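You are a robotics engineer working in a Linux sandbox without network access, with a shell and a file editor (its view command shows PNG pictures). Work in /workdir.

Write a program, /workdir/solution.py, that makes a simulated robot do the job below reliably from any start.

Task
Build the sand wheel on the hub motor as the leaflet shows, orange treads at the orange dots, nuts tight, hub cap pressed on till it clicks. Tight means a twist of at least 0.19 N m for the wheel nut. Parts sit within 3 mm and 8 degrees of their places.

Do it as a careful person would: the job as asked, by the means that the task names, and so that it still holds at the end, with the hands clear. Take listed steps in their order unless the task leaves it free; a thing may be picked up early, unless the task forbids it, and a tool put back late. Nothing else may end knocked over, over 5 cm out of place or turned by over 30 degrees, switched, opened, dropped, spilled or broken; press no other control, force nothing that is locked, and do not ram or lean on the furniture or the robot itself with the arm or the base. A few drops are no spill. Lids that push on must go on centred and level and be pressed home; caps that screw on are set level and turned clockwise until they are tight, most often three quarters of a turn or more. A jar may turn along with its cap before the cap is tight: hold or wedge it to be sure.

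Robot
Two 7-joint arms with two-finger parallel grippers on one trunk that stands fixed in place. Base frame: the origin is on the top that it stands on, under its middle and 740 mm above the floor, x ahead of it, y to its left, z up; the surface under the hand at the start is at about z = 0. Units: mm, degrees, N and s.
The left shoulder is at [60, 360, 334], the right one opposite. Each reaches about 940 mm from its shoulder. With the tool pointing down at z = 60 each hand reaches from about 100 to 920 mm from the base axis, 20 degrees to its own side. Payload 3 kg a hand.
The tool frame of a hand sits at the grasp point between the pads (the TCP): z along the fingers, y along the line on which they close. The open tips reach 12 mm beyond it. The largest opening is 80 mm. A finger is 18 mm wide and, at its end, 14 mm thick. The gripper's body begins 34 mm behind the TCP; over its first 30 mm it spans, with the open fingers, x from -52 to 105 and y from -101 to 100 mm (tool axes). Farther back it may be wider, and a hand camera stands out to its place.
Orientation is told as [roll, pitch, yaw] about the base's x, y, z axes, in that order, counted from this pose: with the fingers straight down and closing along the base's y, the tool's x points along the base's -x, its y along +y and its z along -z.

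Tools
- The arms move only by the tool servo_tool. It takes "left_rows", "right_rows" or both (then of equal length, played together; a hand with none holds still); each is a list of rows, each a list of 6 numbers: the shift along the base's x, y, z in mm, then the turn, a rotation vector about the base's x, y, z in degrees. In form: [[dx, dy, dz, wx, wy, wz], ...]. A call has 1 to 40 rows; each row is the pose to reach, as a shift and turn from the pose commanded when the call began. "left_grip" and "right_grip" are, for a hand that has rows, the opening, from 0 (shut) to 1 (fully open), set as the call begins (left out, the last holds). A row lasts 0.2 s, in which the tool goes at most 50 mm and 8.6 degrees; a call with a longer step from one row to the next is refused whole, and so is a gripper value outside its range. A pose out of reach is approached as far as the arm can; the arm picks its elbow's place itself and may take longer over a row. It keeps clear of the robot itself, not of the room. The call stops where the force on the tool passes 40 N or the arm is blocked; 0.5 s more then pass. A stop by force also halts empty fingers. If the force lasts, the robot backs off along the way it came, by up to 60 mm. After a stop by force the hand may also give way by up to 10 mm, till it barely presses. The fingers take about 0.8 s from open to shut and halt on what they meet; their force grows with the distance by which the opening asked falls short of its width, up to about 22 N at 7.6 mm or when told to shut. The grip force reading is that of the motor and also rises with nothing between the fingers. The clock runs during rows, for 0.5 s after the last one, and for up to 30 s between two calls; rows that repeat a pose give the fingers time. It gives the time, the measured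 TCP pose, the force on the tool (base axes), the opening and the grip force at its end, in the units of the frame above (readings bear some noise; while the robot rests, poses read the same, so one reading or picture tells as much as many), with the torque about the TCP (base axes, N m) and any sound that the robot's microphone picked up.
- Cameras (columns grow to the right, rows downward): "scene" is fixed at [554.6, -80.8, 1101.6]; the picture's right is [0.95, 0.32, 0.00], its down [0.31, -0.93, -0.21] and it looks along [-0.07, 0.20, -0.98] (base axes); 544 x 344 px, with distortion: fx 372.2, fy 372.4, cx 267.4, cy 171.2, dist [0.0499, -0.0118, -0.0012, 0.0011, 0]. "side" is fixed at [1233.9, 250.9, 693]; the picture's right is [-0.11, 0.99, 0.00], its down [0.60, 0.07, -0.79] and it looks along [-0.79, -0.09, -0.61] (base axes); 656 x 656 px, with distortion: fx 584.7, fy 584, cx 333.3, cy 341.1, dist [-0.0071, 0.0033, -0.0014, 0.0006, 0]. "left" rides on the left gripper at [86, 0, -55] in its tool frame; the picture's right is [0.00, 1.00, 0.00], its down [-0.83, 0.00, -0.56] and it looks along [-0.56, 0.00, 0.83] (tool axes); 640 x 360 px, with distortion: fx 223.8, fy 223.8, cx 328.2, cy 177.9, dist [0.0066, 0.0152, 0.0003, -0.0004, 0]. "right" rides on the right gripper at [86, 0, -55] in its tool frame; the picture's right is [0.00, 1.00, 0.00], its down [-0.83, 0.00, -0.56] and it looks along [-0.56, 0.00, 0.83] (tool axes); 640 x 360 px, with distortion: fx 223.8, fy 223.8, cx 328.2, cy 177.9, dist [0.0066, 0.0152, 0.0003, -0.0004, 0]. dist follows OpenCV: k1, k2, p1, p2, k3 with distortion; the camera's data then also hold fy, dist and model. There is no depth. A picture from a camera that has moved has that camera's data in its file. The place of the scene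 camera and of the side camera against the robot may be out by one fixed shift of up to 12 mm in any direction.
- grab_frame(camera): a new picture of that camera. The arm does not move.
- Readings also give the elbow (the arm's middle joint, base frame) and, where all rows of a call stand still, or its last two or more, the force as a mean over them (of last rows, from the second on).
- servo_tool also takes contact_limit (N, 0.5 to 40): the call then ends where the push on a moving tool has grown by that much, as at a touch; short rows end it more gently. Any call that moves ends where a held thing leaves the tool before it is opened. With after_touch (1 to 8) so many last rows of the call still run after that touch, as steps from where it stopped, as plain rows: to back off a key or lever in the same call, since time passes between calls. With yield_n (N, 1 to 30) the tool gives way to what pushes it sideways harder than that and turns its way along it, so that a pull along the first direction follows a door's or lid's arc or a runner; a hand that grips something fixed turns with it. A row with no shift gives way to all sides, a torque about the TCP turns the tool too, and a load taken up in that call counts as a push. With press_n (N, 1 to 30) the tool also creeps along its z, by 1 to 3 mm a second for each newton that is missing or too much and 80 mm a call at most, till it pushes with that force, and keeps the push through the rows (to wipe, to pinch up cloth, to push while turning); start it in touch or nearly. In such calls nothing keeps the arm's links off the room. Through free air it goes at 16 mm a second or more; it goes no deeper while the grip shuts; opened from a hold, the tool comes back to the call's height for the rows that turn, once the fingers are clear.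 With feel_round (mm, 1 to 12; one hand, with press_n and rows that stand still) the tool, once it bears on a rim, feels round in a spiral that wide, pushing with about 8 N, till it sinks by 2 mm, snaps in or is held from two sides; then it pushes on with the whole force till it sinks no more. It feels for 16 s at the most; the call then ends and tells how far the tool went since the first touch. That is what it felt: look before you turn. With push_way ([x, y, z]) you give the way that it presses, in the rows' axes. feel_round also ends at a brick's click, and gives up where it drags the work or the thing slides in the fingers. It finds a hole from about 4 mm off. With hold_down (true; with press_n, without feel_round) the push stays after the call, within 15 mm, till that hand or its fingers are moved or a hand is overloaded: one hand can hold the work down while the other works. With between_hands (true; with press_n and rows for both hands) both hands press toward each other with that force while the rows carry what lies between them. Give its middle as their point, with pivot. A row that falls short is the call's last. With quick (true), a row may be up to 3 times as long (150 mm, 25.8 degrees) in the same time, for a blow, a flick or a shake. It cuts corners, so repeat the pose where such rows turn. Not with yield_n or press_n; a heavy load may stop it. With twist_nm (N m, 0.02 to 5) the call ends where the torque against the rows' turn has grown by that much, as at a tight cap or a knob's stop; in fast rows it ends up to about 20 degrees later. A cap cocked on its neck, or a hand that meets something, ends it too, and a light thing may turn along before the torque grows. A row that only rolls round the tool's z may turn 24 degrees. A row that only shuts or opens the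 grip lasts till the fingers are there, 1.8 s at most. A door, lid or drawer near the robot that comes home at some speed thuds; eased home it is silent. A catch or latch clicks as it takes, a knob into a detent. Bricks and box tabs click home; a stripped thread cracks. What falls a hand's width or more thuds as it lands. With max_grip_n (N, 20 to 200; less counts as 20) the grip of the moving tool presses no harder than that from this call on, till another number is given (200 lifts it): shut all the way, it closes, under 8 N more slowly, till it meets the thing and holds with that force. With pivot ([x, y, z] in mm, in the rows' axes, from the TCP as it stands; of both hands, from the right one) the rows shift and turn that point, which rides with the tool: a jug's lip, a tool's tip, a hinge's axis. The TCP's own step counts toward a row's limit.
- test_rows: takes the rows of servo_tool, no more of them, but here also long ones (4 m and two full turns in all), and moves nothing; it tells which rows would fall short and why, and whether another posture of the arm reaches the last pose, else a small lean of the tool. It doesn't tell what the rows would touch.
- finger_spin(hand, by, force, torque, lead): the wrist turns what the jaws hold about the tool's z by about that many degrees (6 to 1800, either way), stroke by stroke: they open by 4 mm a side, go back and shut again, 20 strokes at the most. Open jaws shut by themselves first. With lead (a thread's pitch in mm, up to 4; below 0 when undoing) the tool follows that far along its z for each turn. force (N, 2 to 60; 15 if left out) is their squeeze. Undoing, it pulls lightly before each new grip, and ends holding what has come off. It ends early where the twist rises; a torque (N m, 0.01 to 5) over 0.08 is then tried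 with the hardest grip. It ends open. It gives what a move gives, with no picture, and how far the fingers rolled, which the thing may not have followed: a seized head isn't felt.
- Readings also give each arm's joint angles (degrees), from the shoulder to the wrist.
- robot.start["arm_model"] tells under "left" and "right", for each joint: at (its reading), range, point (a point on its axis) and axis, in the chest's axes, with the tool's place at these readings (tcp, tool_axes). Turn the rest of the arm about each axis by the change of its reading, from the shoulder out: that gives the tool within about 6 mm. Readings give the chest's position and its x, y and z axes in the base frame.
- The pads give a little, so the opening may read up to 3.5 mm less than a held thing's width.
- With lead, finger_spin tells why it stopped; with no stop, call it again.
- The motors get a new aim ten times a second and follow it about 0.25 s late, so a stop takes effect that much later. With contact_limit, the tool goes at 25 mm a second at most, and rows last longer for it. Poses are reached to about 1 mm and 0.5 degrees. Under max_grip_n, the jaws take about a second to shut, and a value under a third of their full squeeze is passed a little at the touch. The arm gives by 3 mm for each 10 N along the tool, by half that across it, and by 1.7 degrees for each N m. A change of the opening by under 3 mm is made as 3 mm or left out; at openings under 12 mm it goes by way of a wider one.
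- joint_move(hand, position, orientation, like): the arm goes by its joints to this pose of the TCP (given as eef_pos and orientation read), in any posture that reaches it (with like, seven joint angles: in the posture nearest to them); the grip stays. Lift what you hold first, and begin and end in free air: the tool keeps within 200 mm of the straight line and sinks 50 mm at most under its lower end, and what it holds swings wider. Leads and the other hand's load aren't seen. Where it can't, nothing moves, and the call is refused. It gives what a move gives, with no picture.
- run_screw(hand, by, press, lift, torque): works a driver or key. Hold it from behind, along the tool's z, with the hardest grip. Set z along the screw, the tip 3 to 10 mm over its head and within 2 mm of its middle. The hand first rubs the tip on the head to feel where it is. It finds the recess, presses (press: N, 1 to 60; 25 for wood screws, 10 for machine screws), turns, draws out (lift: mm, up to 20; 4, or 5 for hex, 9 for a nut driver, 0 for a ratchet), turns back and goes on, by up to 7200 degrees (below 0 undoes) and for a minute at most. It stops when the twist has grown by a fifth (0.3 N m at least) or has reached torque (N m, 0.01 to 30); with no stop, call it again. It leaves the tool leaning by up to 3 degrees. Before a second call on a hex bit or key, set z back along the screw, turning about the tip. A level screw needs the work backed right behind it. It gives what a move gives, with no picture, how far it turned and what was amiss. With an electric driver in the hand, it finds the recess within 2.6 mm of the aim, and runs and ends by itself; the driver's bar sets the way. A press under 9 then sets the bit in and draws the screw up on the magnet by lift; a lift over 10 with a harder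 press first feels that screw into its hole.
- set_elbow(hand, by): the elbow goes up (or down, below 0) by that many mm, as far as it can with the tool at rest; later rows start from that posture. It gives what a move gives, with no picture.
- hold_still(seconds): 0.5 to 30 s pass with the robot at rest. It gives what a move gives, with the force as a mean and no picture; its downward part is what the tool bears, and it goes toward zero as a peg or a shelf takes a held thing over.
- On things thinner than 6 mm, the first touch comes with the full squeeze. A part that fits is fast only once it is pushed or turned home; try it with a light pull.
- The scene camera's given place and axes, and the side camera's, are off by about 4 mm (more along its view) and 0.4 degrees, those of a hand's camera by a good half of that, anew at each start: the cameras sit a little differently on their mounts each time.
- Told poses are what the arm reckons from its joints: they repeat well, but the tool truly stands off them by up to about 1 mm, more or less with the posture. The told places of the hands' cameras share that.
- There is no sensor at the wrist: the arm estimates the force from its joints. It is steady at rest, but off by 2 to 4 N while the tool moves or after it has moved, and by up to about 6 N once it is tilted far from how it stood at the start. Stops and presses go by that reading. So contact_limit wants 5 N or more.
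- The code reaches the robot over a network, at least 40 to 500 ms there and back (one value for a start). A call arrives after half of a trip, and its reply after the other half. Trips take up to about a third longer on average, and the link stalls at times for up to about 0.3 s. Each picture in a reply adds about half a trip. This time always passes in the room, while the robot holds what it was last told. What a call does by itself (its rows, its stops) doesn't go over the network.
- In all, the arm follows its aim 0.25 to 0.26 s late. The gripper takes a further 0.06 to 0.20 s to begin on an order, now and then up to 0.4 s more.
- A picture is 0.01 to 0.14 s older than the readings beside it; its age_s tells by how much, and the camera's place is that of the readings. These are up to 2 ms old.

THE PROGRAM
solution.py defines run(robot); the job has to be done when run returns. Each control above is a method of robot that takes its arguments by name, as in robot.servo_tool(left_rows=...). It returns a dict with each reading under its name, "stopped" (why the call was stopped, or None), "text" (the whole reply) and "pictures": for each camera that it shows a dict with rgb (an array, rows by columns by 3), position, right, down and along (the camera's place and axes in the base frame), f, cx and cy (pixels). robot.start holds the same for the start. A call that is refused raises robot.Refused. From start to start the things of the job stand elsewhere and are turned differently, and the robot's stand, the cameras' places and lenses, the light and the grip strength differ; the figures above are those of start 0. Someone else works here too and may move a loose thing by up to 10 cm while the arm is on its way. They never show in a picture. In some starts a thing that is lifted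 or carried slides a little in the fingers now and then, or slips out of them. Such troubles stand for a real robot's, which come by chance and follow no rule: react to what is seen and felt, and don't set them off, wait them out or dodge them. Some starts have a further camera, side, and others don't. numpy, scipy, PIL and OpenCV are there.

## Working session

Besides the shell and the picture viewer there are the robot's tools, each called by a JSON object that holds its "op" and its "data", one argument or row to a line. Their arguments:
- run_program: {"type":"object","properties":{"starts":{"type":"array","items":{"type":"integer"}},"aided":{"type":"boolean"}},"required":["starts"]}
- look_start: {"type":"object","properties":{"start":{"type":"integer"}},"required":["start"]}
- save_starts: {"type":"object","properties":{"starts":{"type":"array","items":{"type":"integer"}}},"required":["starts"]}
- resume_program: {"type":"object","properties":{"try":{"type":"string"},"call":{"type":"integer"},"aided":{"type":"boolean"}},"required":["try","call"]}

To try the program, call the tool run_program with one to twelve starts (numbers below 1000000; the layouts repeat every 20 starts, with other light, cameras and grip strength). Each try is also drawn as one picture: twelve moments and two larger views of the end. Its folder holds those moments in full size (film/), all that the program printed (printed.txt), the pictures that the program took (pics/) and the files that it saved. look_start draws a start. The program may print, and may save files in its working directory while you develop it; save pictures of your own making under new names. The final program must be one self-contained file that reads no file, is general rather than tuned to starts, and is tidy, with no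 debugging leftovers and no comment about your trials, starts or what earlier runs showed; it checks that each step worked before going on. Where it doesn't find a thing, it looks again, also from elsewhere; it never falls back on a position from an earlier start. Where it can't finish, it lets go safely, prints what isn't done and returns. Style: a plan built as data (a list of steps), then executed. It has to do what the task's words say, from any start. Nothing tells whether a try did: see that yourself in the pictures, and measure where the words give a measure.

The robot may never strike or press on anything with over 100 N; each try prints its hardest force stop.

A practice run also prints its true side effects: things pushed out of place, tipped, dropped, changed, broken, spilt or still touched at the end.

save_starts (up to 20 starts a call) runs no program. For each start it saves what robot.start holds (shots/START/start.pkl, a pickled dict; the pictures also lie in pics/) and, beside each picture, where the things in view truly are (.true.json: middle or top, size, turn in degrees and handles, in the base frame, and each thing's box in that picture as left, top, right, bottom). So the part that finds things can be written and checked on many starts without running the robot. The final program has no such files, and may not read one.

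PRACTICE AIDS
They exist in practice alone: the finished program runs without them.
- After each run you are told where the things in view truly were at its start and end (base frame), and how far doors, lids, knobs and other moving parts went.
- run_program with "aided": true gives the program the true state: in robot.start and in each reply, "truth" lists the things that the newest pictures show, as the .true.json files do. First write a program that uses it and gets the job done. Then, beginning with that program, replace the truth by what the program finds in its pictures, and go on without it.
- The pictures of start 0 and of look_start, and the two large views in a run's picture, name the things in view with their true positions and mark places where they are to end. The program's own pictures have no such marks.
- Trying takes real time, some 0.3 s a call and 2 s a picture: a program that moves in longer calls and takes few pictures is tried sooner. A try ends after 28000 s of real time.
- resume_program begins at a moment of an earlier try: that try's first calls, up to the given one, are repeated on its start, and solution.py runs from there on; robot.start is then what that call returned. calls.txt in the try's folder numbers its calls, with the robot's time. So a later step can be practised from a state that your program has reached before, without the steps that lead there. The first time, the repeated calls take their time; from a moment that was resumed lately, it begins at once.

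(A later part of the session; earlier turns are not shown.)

```bash
cd /workdir; cat src/e_arm.py src/f_bench.py
```

```text
# ---------------------------------------------------------------- arms

class Trouble(Exception):
    """A step did not work; the text says what was seen or felt."""


class Kinematics:
    """One arm's joints, worked out for many poses at once, with the elbow kept up."""

    def __init__(self, start, side):
        model = start["arm_model"][side]
        chest = shift(*start["chest position"])
        chest[:3, :3] = np.transpose(start["chest axes"])
        tool = shift(*model["tcp"])
        tool[:3, :3] = np.transpose(model["tool_axes"])
        self.tool = frame(apply(chest, tool[:3, 3]), (chest @ tool)[:3, 2], (chest @ tool)[:3, 1])
        self.points = apply(chest, model["point"])
        self.axes = unit(np.array(model["axis"]) @ chest[:3, :3].T)
        self.at = np.array(model["at"], float)
        self.low, self.high = np.array(model["range"], float).T
        self.shoulder = self.points[0]

    def forward(self, joints):
        """Tool poses, and each joint's point and axis."""
        joints = np.atleast_2d(joints)
        n = len(joints)
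        spin, offset = np.tile(np.eye(3), (n, 1, 1)), np.zeros((n, 3))
        points, axes = np.zeros((n, 7, 3)), np.zeros((n, 7, 3))
        for j in range(7):
            axes[:, j] = spin @ self.axes[j]
            points[:, j] = spin @ self.points[j] + offset
            spin = spin @ Rotation.from_rotvec(
                np.outer(joints[:, j] - self.at[j], self.axes[j]), degrees=True).as_matrix()
            offset = points[:, j] - spin @ self.points[j]
        poses = np.tile(np.eye(4), (n, 1, 1))
        poses[:, :3, :3] = spin @ self.tool[:3, :3]
        poses[:, :3, 3] = spin @ self.tool[:3, 3] + offset
        return poses, points, axes

    def solve(self, poses):
        """Joint angles for tool poses, and the degrees left to the nearest joint's end."""
        poses = np.asarray(poses).reshape(-1, 4, 4)
        joints = np.tile(self.at, (len(poses), 1))
        joints[:, [2, 4]] = 0
        wrist = poses[:, :3, 3] - 200 * poses[:, :3, 2] - self.shoulder
        bearing = np.degrees(np.arctan2(wrist[:, 1], wrist[:, 0]))
        first = heading(self.tool[:3, 3] - self.shoulder)
        joints[:, 0] += wrap(bearing - first) * np.sign(self.axes[0, 2])
        now, _, axes = self.forward(joints)
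        quat = Rotation.from_matrix(now[:, :3, :3].transpose(0, 2, 1) @ poses[:, :3, :3]).as_quat()
        sense = np.sign(np.sum(axes[:, 6] * now[:, :3, 2], 1))
        joints[:, 6] += sense * 2 * np.degrees(np.arctan2(quat[:, 2], quat[:, 3]))
        free = [0, 1, 3, 4, 5, 6]
        for _ in range(25):
            now, points, axes = self.forward(joints)
            spin = Rotation.from_matrix(poses[:, :3, :3] @ now[:, :3, :3].transpose(0, 2, 1))
            error = np.c_[(poses[:, :3, 3] - now[:, :3, 3]) / 300, spin.as_rotvec()]
            lever = np.cross(axes, now[:, None, :3, 3] - points) / 300
            slope = np.concatenate([lever, axes], 2)[:, free]
            step = np.linalg.solve(slope @ slope.transpose(0, 2, 1) + 1e-3 * np.eye(6),
                                   slope @ error[..., None])[..., 0]
            step *= np.minimum(1, 0.35 / (np.abs(step).max(1, keepdims=True) + 1e-9))
            joints[:, free] += np.degrees(step)
        middle = (self.low + self.high) / 2
        joints = middle + wrap(joints - middle)
        margin = np.minimum(joints - self.low, self.high - joints).min(1)
        return joints, np.where(np.abs(error).max(1) < 0.004, margin, -180.0)


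def line(start, goal, pace=45.0, swing=8.0):
    """Rows along a straight way, of at most pace mm and swing degrees each."""
    far, turned = apart(start, goal)
    n = int(max(1, np.ceil(far / pace), np.ceil(turned / swing)))
    return [stepped(start, between(start, goal) * (i + 1) / n) for i in range(n)]


class Hand:
    """One arm with its gripper and camera, and the part that it holds."""

    def __init__(self, robot, side, home):
        self.robot, self.side, self.home = robot, side, home
        self.arm, self.mount = Kinematics(robot.start, side), Mount()
        self.load, self.grasp, self.heard = None, None, ""
        self.read(robot.start)
        self.aim = self.pose

    def read(self, reply):
        side = self.side
        self.pose = shift(*(reply[side + "_eef_pos"] + self.mount.offset))
        told = Rotation.from_euler("xyz", reply[side + "_orientation"], degrees=True)
        self.pose[:3, :3] = told.as_matrix() @ FINGERS_DOWN[:3, :3]
        self.reply, self.gap = reply, reply[side + "_finger_gap"]
        self.twist = reply[side + "_moment"][2]
        self.heard += str(reply.get("heard", ""))
        if self.load:
            self.load.pose = self.pose @ inv(self.grasp)

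    def call(self, tool, **arguments):
        """Use one of the robot's tools. Tells why it was stopped, if it was."""
        try:
            self.read(getattr(self.robot, tool)(**arguments))
        except self.robot.Refused as refusal:
            raise Trouble(f"{tool} was refused: {refusal}")
        self.aim = self.pose
        return self.reply["stopped"]

    def rows(self, poses):
        """The poses as rows from the present aim; their turn goes on evenly past half a circle."""
        rows = [np.zeros(6)]
        for pose in poses:
            short = between(self.aim, pose)
            long = short - np.r_[0, 0, 0, 360 * unit(short[3:])]
            rows.append(min(short, long, key=lambda row: np.linalg.norm(row - rows[-1])))
        return {self.side + "_rows": [row.tolist() for row in rows[1:]]}

    def play(self, poses, gap=None, **options):
        """Run through these poses, one a row. Tells why it was stopped, if it was."""
        if gap is not None:
            options[self.side + "_grip"] = float(np.clip(gap / 80, 0, 1))
        for first in range(0, len(poses), 36):
            some = poses[first:first + 36]
            stop = self.call("servo_tool", **self.rows(line(self.aim, some[0], 48, 8.5) + some[1:]), **options)
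            far, turned = apart(self.pose, some[-1])
            if stop or far > 40 or turned > 15:
                return stop or "the arm fell short"
            if far < 2 and turned < 1.5:
                self.aim = some[-1]
        return None

    def cruise(self, poses, gap=None):
        """Run through poses in free air. The elbow tends to sink as the tool leans, so it is raised on the way."""
        leans = np.cumsum([angle(a[:3, 2], b[:3, 2]) for a, b in zip([self.aim] + poses, poses)])
        for _, leg in itertools.groupby(zip(leans // 30, poses), key=lambda pair: pair[0]):
            stop = self.play([pose for _, pose in leg], gap)
            if stop:
                return stop
            plain, margin = self.arm.solve(self.pose)
            sunk = self.arm.forward(plain)[1][0, 3, 2] - self.reply[self.side + "_elbow"][2]
            if sunk > 50 and margin[0] > 5:
                self.call("set_elbow", hand=self.side, by=sunk)
        return None

    def move(self, goal, pace=45.0, **options):
        """Go straight to a pose."""
        return self.play(line(self.aim, goal, pace) + [goal], **options)

    def feel_toward(self, goal, pace, force, near=3.5):
        """Go toward a pose until something is touched. The force is only estimated, so an early touch is felt twice."""
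        if self.move(goal, pace, contact_limit=force) and apart(self.pose, goal)[0] > near:
            self.move(goal, 2, contact_limit=force)

    def set_gap(self, gap):
        self.play([self.aim] * 5, gap)

    def sweep(self, start, goal):
        """Rows along the way that the joints allow, kept from sagging between the two poses."""
        far, turned = apart(start, goal)
        if turned < 20 and np.linalg.norm((goal - start)[:2, 3]) < 150:
            return line(start, goal) if far + turned > 0.1 else []
        joints, margin = self.arm.solve([start, goal])
        if margin.min() < -90:
            return line(start, goal)
        parts = np.linspace(0, 1, 241)
        way = self.arm.forward(joints[0] + np.outer(parts, joints[1] - joints[0]))[0]
        way[:, 2, 3] = np.maximum(way[:, 2, 3], start[2, 3] + parts * (goal[2, 3] - start[2, 3]))
        way[0], way[-1] = start, goal
        rows = [start]
        for before, pose in zip(way, way[1:]):
            far, turned = apart(rows[-1], pose)
            if far > 45 or turned > 8.2:
                rows.append(before)
        return rows[1:] + [goal]

    def reaches(self, poses):
        """Ask the robot whether the arm can run through these poses."""
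        some = np.unique(np.linspace(0, len(poses) - 1, 40).round().astype(int))
        try:
            return "every row is in reach" in self.robot.test_rows(**self.rows([poses[i] for i in some]))["text"]
        except self.robot.Refused:
            return False

    def strayed(self):
        """Whether the arm's posture is far from the plain one for which ways are planned."""
        return np.abs(self.arm.solve(self.pose)[0] - self.reply[self.side + "_joint angles"]).max() > 70

    def straighten(self):
        """Rise into free air, and go by the joints to the plain posture at the hand's own side."""
        self.move(shift(z=max(0.0, 420 - self.pose[2, 3])) @ self.aim, 15)
        told = Rotation.from_matrix((self.home @ FINGERS_DOWN)[:3, :3]).as_euler("xyz", degrees=True)
        self.call("joint_move", hand=self.side, position=self.home[:3, 3].tolist(), orientation=told.tolist(),
                  like=self.arm.solve(self.home)[0][0].tolist())

    def look(self):
        picture = self.robot.grab_frame(camera=self.side)["pictures"][self.side]
        return View(picture, self.mount, self.pose, self.gap)


# ---------------------------------------------------------------- the kit and the bench

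STAND_OFF = 55.0    # from how far back the fingers come to a part, and how far they leave it


def fan(spot, closing, width, cost, most=-1, tilts=range(0, 360, 15), depths=(0,), aside=0.0):
    """Grasps that close along one line through a spot of a part, with the fingers at each tilt round it.

    most is how far the fingers may lean when they seat the part; below 0 they can't seat it.
    depths and aside draw the hand back, so that only the tips or the corners of the pads grip."""
    start = frame(spot, -UP if abs(closing[2]) < 0.5 else polar(1, 0), closing)
    for tilt, depth in itertools.product(tilts, depths):
        pose = start @ shift(-aside * np.sign(wrap(tilt))) @ turn(y=tilt) @ shift(z=-3 - depth)
        yield pose, width, cost + (depth + aside) / 3, lean(pose) < most + 1


class Grasps:
    """Tool poses in a part's frame, with the width gripped, a cost, and whether they can seat it."""

    def __init__(self, shape, fans):
        poses, widths, costs, seating = (np.array(column) for column in zip(*itertools.chain(*fans)))
        free = np.zeros(len(poses), bool)
        for width in set(widths):
            some = widths == width
            free[some] = clearance(gripper(round(width + 4)), poses[some], [(shape, np.eye(4))], 1.0) > 0
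        self.poses, self.widths, self.costs, self.seating = poses[free], widths[free], costs[free], seating[free]


def tread_grasps():
    lines = []
    for sign in (1, -1):
        for z, cost, most in ((14, 0, 30), (0, 1, -1), (-14, 0.5, -1)):
            lines.append(((4.6, 0, z), sign * polar(1, 90), 52.2, cost + 0.5, most))
        for a, z, cost, most in ((0, 14, 0, 30), (0, -14, 0, -1), (9.5, 0, 1, -1), (8, -9, 1, -1),
                                 (8, 9, 1, -1), (-9, -17, 1.5, -1), (-9, 17, 1.5, -1)):
            lines.append((polar(76.1, a, z) - [SLOT_RADIUS, 0, 0], sign * polar(1, a), 25.8, cost, most))
        lines.append(((0, 0, -TAB_LENGTH / 2), sign * UP, 2 * TREAD_HALF + TAB_LENGTH, 3))
    return Grasps(TREAD, [fan(*one, depths=(0, 4)) for one in lines])


def boss_grasps(shape, height, width, every):
    return Grasps(shape, [fan(height * UP, polar(1, a), width, 0, 0, [0]) for a in range(every // 2, 360, every)])


def round_grasps(shape, length, spots):
    """Grasps across a part's axis, and from end to end; a spot is a height, a width, a cost and a lean."""
    fans = [fan(np.zeros(3), sign * UP, length, 4) for sign in (1, -1)]
    for z, *rest in spots:
        fans += [fan(z * UP, polar(1, a), *rest, (*range(0, 360, 15), 52.5, 232.5)) for a in range(10, 360, 20)]
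        fans += [fan(z * UP, polar(1, a), *rest, (-29, -25, 50, 151, 155, 230), aside=7.5) for a in range(0, 360, 9)]
    return Grasps(shape, fans)


@dataclass(eq=False)
class Kind:
    name: str
    count: int
    shape: Shape
    tints: tuple
    grasps: Grasps = None
    symmetry: int = 360     # turned by so many degrees, it sits in the wheel as well
    entry: float = 0.0      # the height over its seat at which it begins to engage,
    home: float = 0.0       # below which it may be let go,
    deepest: float = 0.0    # down to which it is pushed,
    rest: float = 0.0       # and at which it then rests


TREAD_GRASPS = tread_grasps()
NUT_GRASPS = round_grasps(NUT, 22.7, [(11, 25, 0, 15), (5.3, 25, 0.5, -1), (-11, 14.8, 0.5, -1), (-14, 14.8, 1, -1)])
CAP_GRASPS = round_grasps(CAP, 23.5, [(8, 32, 0, 45), (1.5, 32, 0.5, -1), (-4.5, 32, 0.5, -1), (-8, 32, 1, -1)])

HUB = Kind("hub motor", 1, MOTOR, ())
WHITE_RIM = Kind("slotted rim", 1, SLOTTED_RIM, (), boss_grasps(SLOTTED_RIM, 19, 39.5, 20), 120, 74.5, 16, 4, 0)
BLUE_RIM = Kind("outer rim", 1, OUTER_RIM, (BLUE,), boss_grasps(OUTER_RIM, 12.5, 32.5, 30), 120, 22, 5, -3, 0)
ORANGE_TREAD = Kind("orange tread", 3, TREAD, (ORANGE,), TREAD_GRASPS, 360, TAB_LENGTH, 4.2, -2, 0)
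BLACK_TREAD = Kind("black tread", 6, TREAD, (BLACK,), TREAD_GRASPS, 360, TAB_LENGTH, 4.2, -2, 0)
WHEEL_NUT = Kind("wheel nut", 3, NUT, (BLACK, BRASS), NUT_GRASPS, 30, 10, 9, 3, 6.5)
HUB_CAP = Kind("hub cap", 1, CAP, (RED,), CAP_GRASPS, 5, 6.5, 4.5, -1, 1.0)
RIMS, SMALL_PARTS = (WHITE_RIM, BLUE_RIM), (ORANGE_TREAD, HUB_CAP, BLACK_TREAD, WHEEL_NUT)


@dataclass(eq=False)
class Part:
    kind: Kind
    pose: np.ndarray
    step: object = None     # the step that has seated it; None while it is loose

    @property
    def place(self):
        return self.pose[:3, 3]


# In the base frame: the table, the robot's own feet, and the side of the table where the leaflet stands.
TABLE = Body([box(-400, 1500, -900, 900, -200, 0)], np.zeros((1, 3)))
FEET = blocks_body(drum(57, 0, 30, 3, 0), drum(47, 0, 125, 3, 0), drum(26, 0, 900, 3, 0),
                   *(block for y in (360, -360) for block in (
                       drum(80, 0, 140, 60, y), drum(66, 0, 400, 60, y), box(-95, 30, y - 92, y + 92, 0, 60))), pitch=25)
LEAFLET = blocks_body(np.array([(x, y, z) for x, front in ((110, -150), (250, -138), (650, -138), (770, -165))
                                for y, z in ((front, 0), (front - 155, 272), (-430, 0), (-430, 272))], float), pitch=40)

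# From the board's foot under the motor's axis: the board and the holders on it.
FLANGE_HEIGHT, BOARD_TOP = 57.0, 11.0
BOARD = Body([box(-356, 356, -138, 180, -5, BOARD_TOP)], box(-356, 356, -138, 180, 0, BOARD_TOP))
RAILS = [(side * x, y) for x in (154, 237, 320) for side, y in ((-1, 76), (1, 76), (1, 142))]
PEGS, CAP_SEAT, HOLDER_TOP = [(x, 142) for x in (-255, -195, -135)], (-320, 144), 20.0
HOLDERS = [(blocks_body(box(-w, w, -d, d, BOARD_TOP, HOLDER_TOP), pitch=6), shift(*place))
           for w, d, places in ((20, 13, RAILS), (2, 2, PEGS), (21, 21, [CAP_SEAT])) for place in places]
WHOLE_WHEEL = blocks_body(drum(93, FLANGE_HEIGHT, 146), pitch=6)
UNDER_WHEEL = blocks_body(drum(96, 0, FLANGE_HEIGHT + 6))


class Bench:
    """Where the parts are."""

    def __init__(self):
        self.parts, self.board = [], None

    def of(self, *kinds):
        return [part for part in self.parts if part.kind in kinds]

    def loose(self, *kinds):
        return [part for part in self.of(*(kinds or RIMS + SMALL_PARTS)) if part.step is None]

    def missing(self, kinds=RIMS + SMALL_PARTS):
        counts = {kind: kind.count - len(self.of(kind)) for kind in kinds}
        return {kind: count for kind, count in counts.items() if count > 0}

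    def bodies(self, *without):
        return [(part.kind.shape, part.pose) for part in self.parts if part not in without]

    def things(self, *without):
        """All that a hand could touch, but these parts."""
        things = [(body, np.eye(4)) for body in (TABLE, FEET, LEAFLET)] + self.bodies(*without)
        if self.board is not None:
            things += [(BOARD, self.board)] + [(body, self.board @ place) for body, place in HOLDERS]
        return things

    def screens(self, *without):
        """The solids that may hide a part from a camera."""
        return np.concatenate([FEET.solids] + [moved(pose, body.solids) for body, pose in self.bodies(*without)])

    def floor(self, place):
        """The height of the table, the board or the wheel under a place."""
        solids = np.concatenate([moved(self.board, BOARD.solids)] + [
            moved(part.pose, part.kind.shape.solids) for part in self.of(HUB, *RIMS)])
        heights = np.arange(np.floor(place[2]), 0, -1.0)
        below = heights[outside(solids, np.c_[np.tile(place[:2], (len(heights), 1)), heights]) < 0.6]
        return below[0] if len(below) else 0.0

    def free_spots(self, part):
        """Level spots with room round them for a part and a hand, the roomiest first."""
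        spots = np.array([(x, y, 0.0) for x in range(-240, 301, 30) for y in (*range(-90, 141, 30), 235, 255)])
        spots = apply(self.board, spots[np.linalg.norm(spots, axis=1) > 150 + part.kind.shape.radius])
        spots[:, 2] = [self.floor(spot + 12 * UP) for spot in spots]
        holders = np.concatenate([moved(self.board @ place, body.solids) for body, place in HOLDERS])
        room = np.minimum(outside(self.screens(part), spots + 8 * UP), outside(holders, spots + 5 * UP) + 15)
        order = np.argsort(-np.minimum(room, 100) + 0.05 * np.linalg.norm(spots - part.place, axis=1))
        return spots[order[room[order] > part.kind.shape.radius + 20]]

    def free_rails(self, part):
        """The poses in which a tread would stand in a pair of rails, clear of the other parts."""
        poses = np.array([self.board @ shift(x, y, HOLDER_TOP + TREAD_HALF) @ turn(z=a)
                          for x, y in RAILS for a in (90, -90)])
        return poses[clearance(TREAD, poses, self.bodies(part), 20.0) > 15]

    def take_stock(self, views, low, high):
        """Check the loose parts in a box of space against the views, and look there for the missing ones."""
        for part in self.loose():
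            if (low < part.place).all() and (part.place < high).all() and len(nearest_views(views, part.place)) > 2:
                part.pose, score = identify(part.kind, [part.pose], views, self.screens(part), PLAIN, 0.5)
                if score < SURE:
                    self.parts.remove(part)
        for kind in self.missing(RIMS):
            self.find_rim(kind, views)
        screens, below = self.screens(), [BOARD] if self.loose(WHITE_RIM) else [BOARD, UNDER_WHEEL]
        below = moved(self.board, np.concatenate([body.solids for body in below]))
        found = find_parts(self.missing(SMALL_PARTS), views, low, high,
                           lambda cells: (outside(screens, cells) < 4) | (outside(below, cells) < 0),
                           screens, self.floor)
        self.parts += [Part(kind, upright(pose)) for kind, pose in found]

    def find_rim(self, kind, views):
        found = []
        for view in views:
            guesses = [pose for pose, _ in find_level(kind.shape, 82, BOARD_TOP + 9, view)
                       if outside(self.screens(), pose[:3, 3]) > 20]
            found += [identify(kind, [pose], views, self.screens(), 1.0) for pose in guesses[:2]]
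            if found and max(score for _, score in found) > PLAIN:
                break
        pose, score = max(found, key=lambda guess: guess[1], default=(None, 0))
        if score > SURE:
            self.parts.append(Part(kind, upright(pose, 1.5)))


def upright(pose, within=4.0):
    """The pose with its z axis made plumb, if it nearly is."""
    for up in (UP, -UP):
        if angle(pose[:3, 2], up) < within:
            return frame(pose[:3, 3], up, pose[:3, 1])
    return pose
```

```bash
cd /workdir; cat src/g_plan.py src/z_run.py dev/log.py
```

```text
# ---------------------------------------------------------------- choosing grasps and ways

LET_GO = 8.0    # by how much the jaws open to let a part go


@dataclass(eq=False)
class Take:
    """A way for a hand to take a part: the number of the grasp, and the opening to come with."""
    hand: Hand
    part: Part
    index: int
    gap: float
    cost: float

    @property
    def grasp(self):
        return self.part.kind.grasps.poses[self.index]

    @property
    def width(self):
        return self.part.kind.grasps.widths[self.index]

    @property
    def tool(self):
        return self.part.pose @ self.grasp

    def lift(self, tool):
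        """The two poses by which the part is lifted; a small one leaves the way the fingers came."""
        first = shift(z=20) @ tool
        return [first, first @ shift(z=-30) if self.part.kind.shape in (NUT, CAP) else shift(z=30) @ first]


class Planner:
    """Chooses poses and ways that the arms reach without touching anything."""

    def __init__(self, bench, hands):
        self.bench, self.hands = bench, hands
        self.failed = []    # hands and tool poses that have not worked

    def other(self, hand):
        return self.hands[hand is self.hands[0]]

    @staticmethod
    def arm_room(hand, joints, things):
        """How near the wrist and the forearm come to the things."""
        points = hand.arm.forward(joints)[1]
        middles = points[:, 4:5] + np.linspace(0, 0.6, 4)[:, None] * (points[:, 3:4] - points[:, 4:5])
        large = [moved(pose, body.solids) for body, pose in things if body.reach > 60 and body is not FEET]
        return outside(np.concatenate(large), middles).min(1) - 65

    def costs(self, hand, tools, gaps, things, moves=(shift(z=-20), shift(z=-STAND_OFF)), least=1.0):
        """How awkward it is for a hand to come to each tool pose; infinite where it can't."""
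        tools = np.reshape(tools, (-1, 4, 4))
        gaps, costs = np.round(gaps + np.zeros(len(tools))).astype(int), np.full(len(tools), np.inf)
        for gap in set(gaps):
            k, room = np.flatnonzero(gaps == gap), np.full(len(tools), np.inf)
            for move in (np.eye(4), *moves):
                room[k] = np.minimum(room[k], clearance(gripper(gap), tools[k] @ move, things))
                k = k[room[k] > least]
            if len(k):
                joints, margin = hand.arm.solve(tools[k])
                margin = np.minimum(margin, hand.arm.solve(tools[k] @ shift(z=-STAND_OFF))[1])
                cost = 5 * np.exp(-np.maximum(margin, 0) / 15) + 8 * np.exp(-room[k] / 3)
                costs[k] = np.where((margin > 5) & (self.arm_room(hand, joints, things) > 0), cost, np.inf)
        return costs

    def shunned(self, hand, tool):
        """How many times the hand has failed at about this pose."""
        return sum(hand is who and np.all(np.less(apart(tool, pose), (25, 14))) for who, pose in self.failed)

    def takes(self, part, things):
        """The ways in which a resting part can be taken."""
        grasps, takes = part.kind.grasps, []
        tools = part.pose @ grasps.poses
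        steep = np.flatnonzero(lean(tools) < 62)
        near_feet = ramp(clearance(gripper(40), tools[steep], [(FEET, np.eye(4))], 30.0), 30, 5)
        for hand in self.hands:
            costs = [self.costs(hand, tools[steep], grasps.widths[steep] + spare, things) + extra
                     for spare, extra in ((14, 0), (7, 2))]
            for k, wide, narrow, crowded in zip(steep, *costs, near_feet):
                cost = min(wide, narrow) + grasps.costs[k] + (lean(tools[k]) / 22) ** 2 + 14 * crowded
                take = Take(hand, part, k, grasps.widths[k] + (14 if wide <= narrow else 7), cost)
                if cost < np.inf and clearance(gripper(round(take.width)), take.lift(tools[k]), things, 1.0).min() > 0:
                    takes.append(take)
        return takes

    def lies_free(self, part):
        """Whether the part can be lifted without lifting another."""
        lifted = [shift(z=rise) @ part.pose for rise in (6, 14, 25, 40)]
        return clearance(part.kind.shape, lifted, self.bench.bodies(part), 1.0).min() > -2

    def seat_costs(self, hand, part, grasp, width, seats):
        """How awkward each of the seats is for a part held in this way."""
        tools = seats @ shift(z=part.kind.home) @ grasp
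        costs = self.costs(hand, tools, width + LET_GO, self.bench.things(part), least=-1.5)
        return np.where(lean(tools) < 52, costs + (lean(tools) / 15) ** 2, np.inf)

    def seating_costs(self, hand, part, seats):
        """For each of a part's grasps, the cost of its best seat."""
        grasps = part.kind.grasps
        costs = np.full(len(grasps.poses), np.inf)
        k = np.flatnonzero(grasps.seating)
        seats = seats[:1] if part.kind.shape.round_part else seats
        tools = seats[:, None] @ shift(z=part.kind.home) @ grasps.poses[k]
        gaps = np.tile(grasps.widths[k] + LET_GO, len(seats))
        found = self.costs(hand, tools, gaps, self.bench.things(part), least=0.0)
        costs[k] = found.reshape(len(seats), -1).min(0) + (lean(grasps.poses[k]) / 15) ** 2
        if part.kind.shape.round_part:
            twins = np.abs(grasps.poses[k, None, 2] - grasps.poses[None, k, 2]).sum(2) < 0.01
            costs[k] = np.where(twins, costs[k], np.inf).min(1)
        return costs

    def picks(self, parts, seats=None):
        """Ways to take one of the parts: to seat it at once, then to hand it over, then to set it down."""
        takes = [take for part in [part for part in parts if self.lies_free(part)] or parts
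                 for take in self.takes(part, self.bench.things(part))]
        for take in takes:
            take.cost += 6 * self.shunned(take.hand, take.tool) + apart(take.hand.pose, take.tool)[0] / 600
        takes.sort(key=lambda take: take.cost)
        if takes and seats is not None:
            ends = {hand: self.seating_costs(hand, takes[0].part, seats) for hand in self.hands}
            direct = sorted((take.cost + ends[take.hand][take.index], i) for i, take in enumerate(takes))
            yield from (takes[i] for cost, i in direct if cost < 22)
            pairs = [(take.cost + cost, i, index) for i, take in enumerate(takes[:250]) for cost, index in
                     self.partners(take.part, take.grasp, take.width, ends[self.other(take.hand)])[:2]]
            for _, i, index in sorted(pairs)[:60]:
                if self.meeting_places(takes[i].hand, takes[i].part, takes[i].grasp, takes[i].width, index):
                    yield takes[i]
        yield from sorted(takes, key=lambda take: take.cost + min(
            (cost for _, cost in self.rests(take.part.kind.shape, take.grasp, take.width)), default=50))

    @staticmethod
    def partners(part, grasp, width, ends):
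        """Costs and numbers of the grasps in which a second hand can take over a held part to seat it."""
        grasps, found = part.kind.grasps, []
        spread = np.degrees(np.arccos(np.clip(grasps.poses[:, :3, 2] @ grasp[:3, 2], -1, 1)))
        able = np.isfinite(ends) & (spread > 85)
        giver = [(gripper(round(gap)), grasp) for gap in (width, width + LET_GO)]
        for size in set(grasps.widths[able]):
            k = np.flatnonzero(able & (grasps.widths == size))
            room = clearance(gripper(round(size + 14)), grasps.poses[k], giver)
            k, room = k[room > 2], room[room > 2]
            room = np.minimum(room, clearance(gripper(round(size)), grasps.poses[k], giver))
            found += [(ends[i] + grasps.costs[i] + 25 / gap, i) for i, gap in zip(k, room) if gap > 2]
        return sorted(found)

    def meeting_places(self, giver, part, grasp, width, index):
        """Poses for a part, best first, in which the other hand can take it over in this grasp."""
        taker, taken = self.other(giver), part.kind.grasps.poses[index]
        across = (taken[:3, 2] - grasp[:3, 2]) * (1 if giver.side == "left" else -1)
        own = inv(frame(np.zeros(3), across, -taken[:3, 2] - grasp[:3, 2] + 1e-3 * taken[:3, 0]))
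        places = np.array([self.bench.board @ shift(x, 110, z) @ frame(np.zeros(3), polar(1, a), UP) @ turn(z=roll) @ own
                           for x, z in ((190, 215), (-150, 240), (120, 300))
                           for a in (65, 90, 115) for roll in range(-90, 91, 30)])
        things, costs = self.bench.things(part), 0.0
        for hand, held, gap in ((giver, grasp, width), (taker, taken, part.kind.grasps.widths[index])):
            costs += self.costs(hand, places @ held, gap + 14, things, least=9.0) + (lean(places @ held) / 70) ** 2
        costs += places[:, 2, 3] / 100
        return [places[i] for i in np.argsort(costs)[:6] if np.isfinite(costs[i])]

    @staticmethod
    def rests(shape, grasp, width):
        """Poses on a floor, with their costs, in which a part held in this way can be set down."""
        rests = [(shape.resting(up) @ turn(z=a), cost) for up, cost in shape.rests
                 for a in (range(0, 360, 30) if shape.round_part and not up[2] else [0])]
        return [(rest, cost + (lean(rest @ grasp) / 30) ** 2) for rest, cost in rests if lean(rest @ grasp) < 65
                and apply(rest @ grasp, gripper(round(width + LET_GO)).dots)[:, 2].min() > -1.5]

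    def resting_places(self, hand):
        """Poses, best first, in which the held part could be set down on a free spot."""
        part, spots = hand.load, self.bench.free_spots(hand.load)[:30:3]
        found = []
        for rest, cost in self.rests(part.kind.shape, hand.grasp, hand.gap):
            if part.kind.shape is TREAD and rest[2, 2] > 0.99:      # on its tab, it stands well only between rails
                found += [(pose, cost) for pose in self.bench.free_rails(part)]
                cost += 25
            found += [(shift(*spot) @ turn(z=a) @ rest, cost + 0.3 * i)
                      for i, spot in enumerate(spots) for a in range(0, 360, 45)]
        if not found:
            return []
        places, costs = (np.array(column) for column in zip(*found))
        tools = shift(z=2) @ places @ hand.grasp
        costs += self.costs(hand, tools, hand.gap + LET_GO, self.bench.things(part), least=0.0)
        return [places[i] for i in np.argsort(costs)[:12] if np.isfinite(costs[i])]

    def way(self, hand, goal, gap=None, then=()):
        """Rows through free air to the goal, from which the arm can go on through `then`; or None."""
        other = self.other(hand)
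        things = self.bench.things(hand.load) + [(gripper(round(other.gap)), other.pose)]
        moving = [(gripper(round(max(hand.gap, gap or 0))), np.eye(4))]
        moving += [(hand.load.kind.shape, inv(hand.grasp))] if hand.load else []
        dots = np.vstack([apply(pose, body.dots) for body, pose in moving])

        def raised(pose, height):
            return shift(z=max(0.0, height - apply(pose, dots)[:, 2].min())) @ pose

        def is_clear(rows):
            poses = np.array([pose for a, b in zip([hand.aim] + rows, rows) for pose in line(a, b, 23)])
            room = np.min([clearance(body, poses @ pose, things, 14.0) for body, pose in moving], 0)
            steps = np.array([[between(end, pose) for pose in poses] for end in (hand.aim, goal)])
            across = np.linalg.norm(steps[..., [0, 1, 3, 4, 5]], axis=2).min(0)
            need = np.minimum(0.06 * across - 1, 12)
            need = np.where(np.linalg.norm(steps[0], axis=1) < 50, np.minimum(need, room[0] - 2), need)
            return (room > need).all() and self.arm_room(hand, hand.arm.solve(poses)[0], things).min() > 0

        def exits(pose):
            """Ways to leave a pose, or to come to it. Beside the robot's own feet, the first leads away from them."""
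            cramped = clearance(gripper(40), pose, [(FEET, np.eye(4))], 60.0)[0] < 60
            inward = shift(*(90 * unit((hub - pose)[:2, 3])), 25) @ pose
            return int(cramped) * [[inward]] + [[], [pose @ shift(z=-80)]]

        hub = over(apply(self.bench.board, [0, 60, 0]) if self.bench.board is not None else goal[:3, 3], 0)
        detours, asked = list(itertools.product(exits(hand.aim), exits(goal))), 0
        routes = list(itertools.product(([], [hub]), detours, (95, 165, 300)))
        if len(detours) > 4:
            routes.sort(key=lambda route: (len(route[0]), route[2]))
        for middle, (leave, arrive), height in routes:
            ends = [(leave or [hand.aim])[0], *middle, (arrive or [goal])[0]]
            stops = [hand.aim, *leave, *(raised(pose, height) for pose in ends), *arrive, goal]
            if apart(hand.aim, goal)[0] < 70 and apart(hand.aim, goal)[1] < 20 and not asked and height == 95:
                stops = [hand.aim, goal]
            rows = [row for a, b in zip(stops, stops[1:]) for row in hand.sweep(a, b)] + [goal]
            if is_clear(rows):
                if hand.reaches(rows + list(then)):
                    return rows
                asked += 1
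                if asked == len(detours) // 2 + 1:
                    break
        return None


# ---------------------------------------------------------------- the plan

@dataclass(eq=False)
class Step:
    """One thing to do: an action of the job, and for a part its kind and its seat on a base part."""
    words: str
    action: object
    kind: Kind = None
    base: Kind = None
    seat: np.ndarray = None


def mounting(words, kind, base, seat):
    return Step(words, Job.mount, kind, base, seat)


def on(earlier, words, action):
    """A step that works on the part which an earlier step has seated."""
    return Step(words, lambda job, _: action(job, earlier))


def plain(words, action):
    return Step(words, lambda job, _: action(job))


def slot(number):
    return turn(z=40 * number) @ shift(SLOT_RADIUS, 0, TREAD_HALF)


NUTS = [mounting(f"set nut {i + 1} on its stud", WHEEL_NUT, BLUE_RIM, shift(*polar(STUD_RADIUS, a, 11.5)))
        for i, a in enumerate(STUDS)]
CAPPING = mounting("set the hub cap on", HUB_CAP, BLUE_RIM, shift(z=18.7))

PLAN = [
    plain("find the hub motor", Job.find_motor),
    plain("calibrate the hand cameras", Job.calibrate),
    plain("look for the parts", Job.survey),
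    plain("make room round the motor", Job.make_room),
    mounting("put the slotted rim on the studs", WHITE_RIM, HUB, shift(z=8)),
    *[mounting(f"put an orange tread in slot {n + 1}", ORANGE_TREAD, WHITE_RIM, slot(n)) for n in (0, 3, 6)],
    *[mounting(f"put a black tread in slot {n + 1}", BLACK_TREAD, WHITE_RIM, slot(n)) for n in (1, 2, 4, 5, 7, 8)],
    plain("check the treads", Job.check_treads),
    mounting("put the outer rim on", BLUE_RIM, HUB, shift(z=63.7)),
    *[step for i, nut in enumerate(NUTS) for step in (nut, on(nut, f"screw nut {i + 1} down", Job.screw_down))],
    *[on(nut, f"tighten nut {i + 1}", Job.tighten) for i, nut in enumerate(NUTS)],
    CAPPING,
    on(CAPPING, "press the hub cap home", Job.press_home),
    plain("clear the hands", Job.clear_hands),
]
TRIES = 10      # for each step


def run(robot):
    job, tries = Job(robot), dict.fromkeys(PLAN, 0)
    while len(job.done) < len(PLAN):
        step = next(step for step in PLAN if step not in job.done)
        if tries[step] == TRIES:
            break
        tries[step] += 1
        print(step.words)
        try:
            job.tidy_up()
            step.action(job, step)
            job.done.add(step)
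        except Trouble as trouble:
            print("  trouble:", trouble)
    else:
        print("The wheel is built.")
        return
    try:
        job.let_go()
    except Trouble as trouble:
        print("  trouble:", trouble)
    print("Not done:", "; ".join(step.words for step in PLAN if step not in job.done))


# ======== dev appendix
import pickle, time, os, sys, builtins, traceback
try:
    import threadpoolctl; threadpoolctl.threadpool_limits(1)
except Exception: pass
cv2.setNumThreads(1)
np.set_printoptions(precision=1,suppress=True,linewidth=200)
CFG=dict(stop=None,troubles=99,resume=None,skip=())
KINDS={k.name:k for k in (HUB,)+RIMS+SMALL_PARTS}
class Link:
    def __init__(s,robot): s.r=robot; s.start=robot.start; s.n=0; s.t=0; s.Refused=robot.Refused; s.truth={}; s.last=None
    def __getattr__(s,k):
        def f(**a):
            try: r=getattr(s.r,k)(**a)
            except s.r.Refused as e: log('   REFUSED',k,str(e)[:200]); raise
            finally: s.n+=1
            s.t=r.get('t',s.t)
            if k=='grab_frame': s.last=r.get('truth'); s.pics=r['pictures']
            if k=='test_rows':
                if 'every row' not in r['text']: log('   test',list(a)[0][:5],r['text'][:190].replace('\n',' '))
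            elif r.get('stopped') and 'as much as was asked' not in r['stopped']: log('   STOP',k,r['stopped'][:200])
            if r.get('heard'): log('   HEARD',r['heard'])
            if k=='set_elbow': log('   elbow',a['hand'][0],round(a['by']),r[a['hand']+'_elbow'][2],np.round(r[a['hand']+'_joint angles']).astype(int))
            if k=='hold_still': log('   M',r['left_moment'],r['right_moment'])
            if k in('finger_spin','joint_move'): log('  ',k,r.get('fingers rolled'),r.get('stopped'))
            return r
        return f
LINK=None; META={}; FITS=[]
def log(*a):
    with open('log.txt','a') as f: builtins.print(f'{LINK.n:4d} {LINK.t:5.0f}',*a,file=f)
class Halt(Exception): pass
def terr(kind,pose):
    if not LINK.last: return ''
    c=apply(pose,[3.6,0,-3.85] if kind.shape is TREAD else [0,0,{'slotted rim':6,'outer rim':1.5,'hub motor':14}.get(kind.name,0)])
    T=[t for t in LINK.last if t['name']==kind.name]
    if not T: return 'truth none'
    t=min(T,key=lambda t:np.linalg.norm(c-t['centre'])); return f"terr {c-t['centre']} tilt {angle(pose[:3,2],UP):.0f}/{t['tilt']}"
def wrap_(cls,name,f):
    old=getattr(cls,name); setattr(cls,name,lambda s,*a,**k:f(old,s,*a,**k))
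def _look(old,s):
    v=old(s); v.n=LINK.n; p=LINK.pics[s.side]
    META[v.n]=dict(pic={k:p[k] for k in p if k!='rgb'},side=s.side,tool=s.pose,gap=s.gap,error=s.mount.error,offset=s.mount.offset,truth=LINK.last); return v
wrap_(Hand,'look',_look)
def _sight(old,s,hand,part,guesses,view=None):
    pose,score=old(s,hand,part,guesses,view); FITS.append((LINK.n,part.kind.name,part.pose,pose,score))
    log(f"   see {hand.side[0]}{'H' if hand.load else ' '} {part.kind.name} {score:.2f} n{len(guesses)} d{between(part.pose,pose)} {terr(part.kind,pose)}"); return pose,score
wrap_(Job,'sight',_sight)
def _grip(old,s,t):
    log(f'   grip {t.hand.side[0]} {t.part.kind.name} at {t.part.place.round()} w{t.width:.0f} lean {lean(t.tool):.0f} gap+{t.gap-t.width:.0f} cost {t.cost:.1f} spot {t.grasp[:3,3]} along {t.grasp[:3,2]}')
    old(s,t); log(f"   got {t.hand.gap} off {between(t.tool,t.hand.pose)[:3]} F{t.hand.reply[t.hand.side+'_ft_force']} j{np.round(t.hand.reply[t.hand.side+'_joint angles']).astype(int)}")
wrap_(Job,'grip',_grip)
def _aim(old,s,hand,step,seat):
    r=old(s,hand,step,seat); s._seat=r; log('   anchor',between(seat,r)); return r
wrap_(Job,'aim_at_seat',_aim)
def _rel(old,s,hand):
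    if getattr(s,'_seat',None) is not None and hand.load: log('   let go at',between(s._seat,hand.load.pose),'F',hand.reply[hand.side+'_ft_force'])
    s._seat=None; old(s,hand)
wrap_(Job,'release',_rel)
for _n in('hand_over','set_down','search','survey'):
    wrap_(Job,_n,lambda old,s,*a,_n=_n,**k:(log('  ',_n.upper()),old(s,*a,**k))[1])
def _stock(old,s,views,low,high):
    t=time.process_time(); old(s,views,low,high); last=LINK.last
    LINK.last=[x for v in views for x in (META[v.n]['truth'] or [])]
    log(f'   stock {len(views)} views {[v.n for v in views]} {time.process_time()-t:.0f}s missing',{k.name:n for k,n in s.missing().items()})
    FITS.extend((-views[-1].n,p.kind.name,p.pose,p.pose,0) for p in s.parts)
    for p in s.loose():
        if (low<p.place).all() and (p.place<high).all(): log('     ',p.kind.name,p.place.round(),terr(p.kind,p.pose))
    LINK.last=last
wrap_(Bench,'take_stock',_stock)
_run=run
def run(robot):
    global LINK,print,Job
    LINK=Link(robot); job=[]; troubles=[]; J=Job; t0=time.time()
    ck=pickle.load(open(CFG['resume'],'rb')) if CFG['resume'] else None
    if ck: LINK.start={**ck['start'],**robot.start}; LINK.n=ck['n']
    init=J.__init__
    def init2(s,r):
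        init(s,r); job.append(s)
        if ck:
            s.bench.board=ck['board']; s.bench.parts=[Part(KINDS[k],p,PLAN[i] if isinstance(i,int) else i) for k,p,i in ck['parts']]
            s.done={PLAN[i] for i in ck['done']}; s.lost=ck['lost']
            for h,m,(ld,g) in zip(s.hands,ck['mounts'],ck['loads']):
                h.mount.__dict__.update(m)
                if ld is not None: h.load,h.grasp=s.bench.parts[ld],g
                h.read(LINK.start); h.aim=h.pose
        s.done|={st for st in PLAN if any(w in st.words for w in CFG['skip'])}
    J.__init__=init2
    def pr(*a):
        text=' '.join(map(str,a)); s=job[0]; log(text,f'[cpu {time.process_time():.0f} real {time.time()-t0:.0f}]')
        if 'trouble' in text:
            troubles.append(text)
            if len(troubles)>=CFG['troubles']: raise Halt
        if any(text==st.words for st in PLAN):
            if text.startswith('look for'): log('   mounts',*[between(np.eye(4),h.mount.error).round(2).tolist() for h in s.hands],s.hands[0].mount.offset,terr(HUB,s.bench.of(HUB)[0].pose),heading(s.bench.board[:3,0]).round(2))
            CK[LINK.n]=pickle.dumps(dict(n=LINK.n,start={k:v for k,v in LINK.start.items() if k not in('pictures','truth')},board=s.bench.board,parts=[(p.kind.name,p.pose,PLAN.index(p.step) if p.step in PLAN else p.step) for p in s.bench.parts],done=[PLAN.index(x) for x in s.done],lost=s.lost,mounts=[h.mount.__dict__ for h in s.hands],loads=[(s.bench.parts.index(h.load) if h.load else None,h.grasp) for h in s.hands]))
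            if CFG['stop'] and CFG['stop'] in text: raise Halt
    CK={}; print=pr
    try: _run(LINK)
    except Halt: pass
    except Exception: log(traceback.format_exc()); builtins.print('CRASH',traceback.format_exc()[-300:])
    pickle.dump(dict(meta=META,fits=FITS,ck=CK),open('dbg.pkl','wb'))
    import resource
    builtins.print(f'done {len(job[0].done)}/{len(PLAN)} troubles {len(troubles)} cpu {time.process_time():.0f} real {time.time()-t0:.0f} MB {resource.getrusage(0).ru_maxrss//1000}')
```

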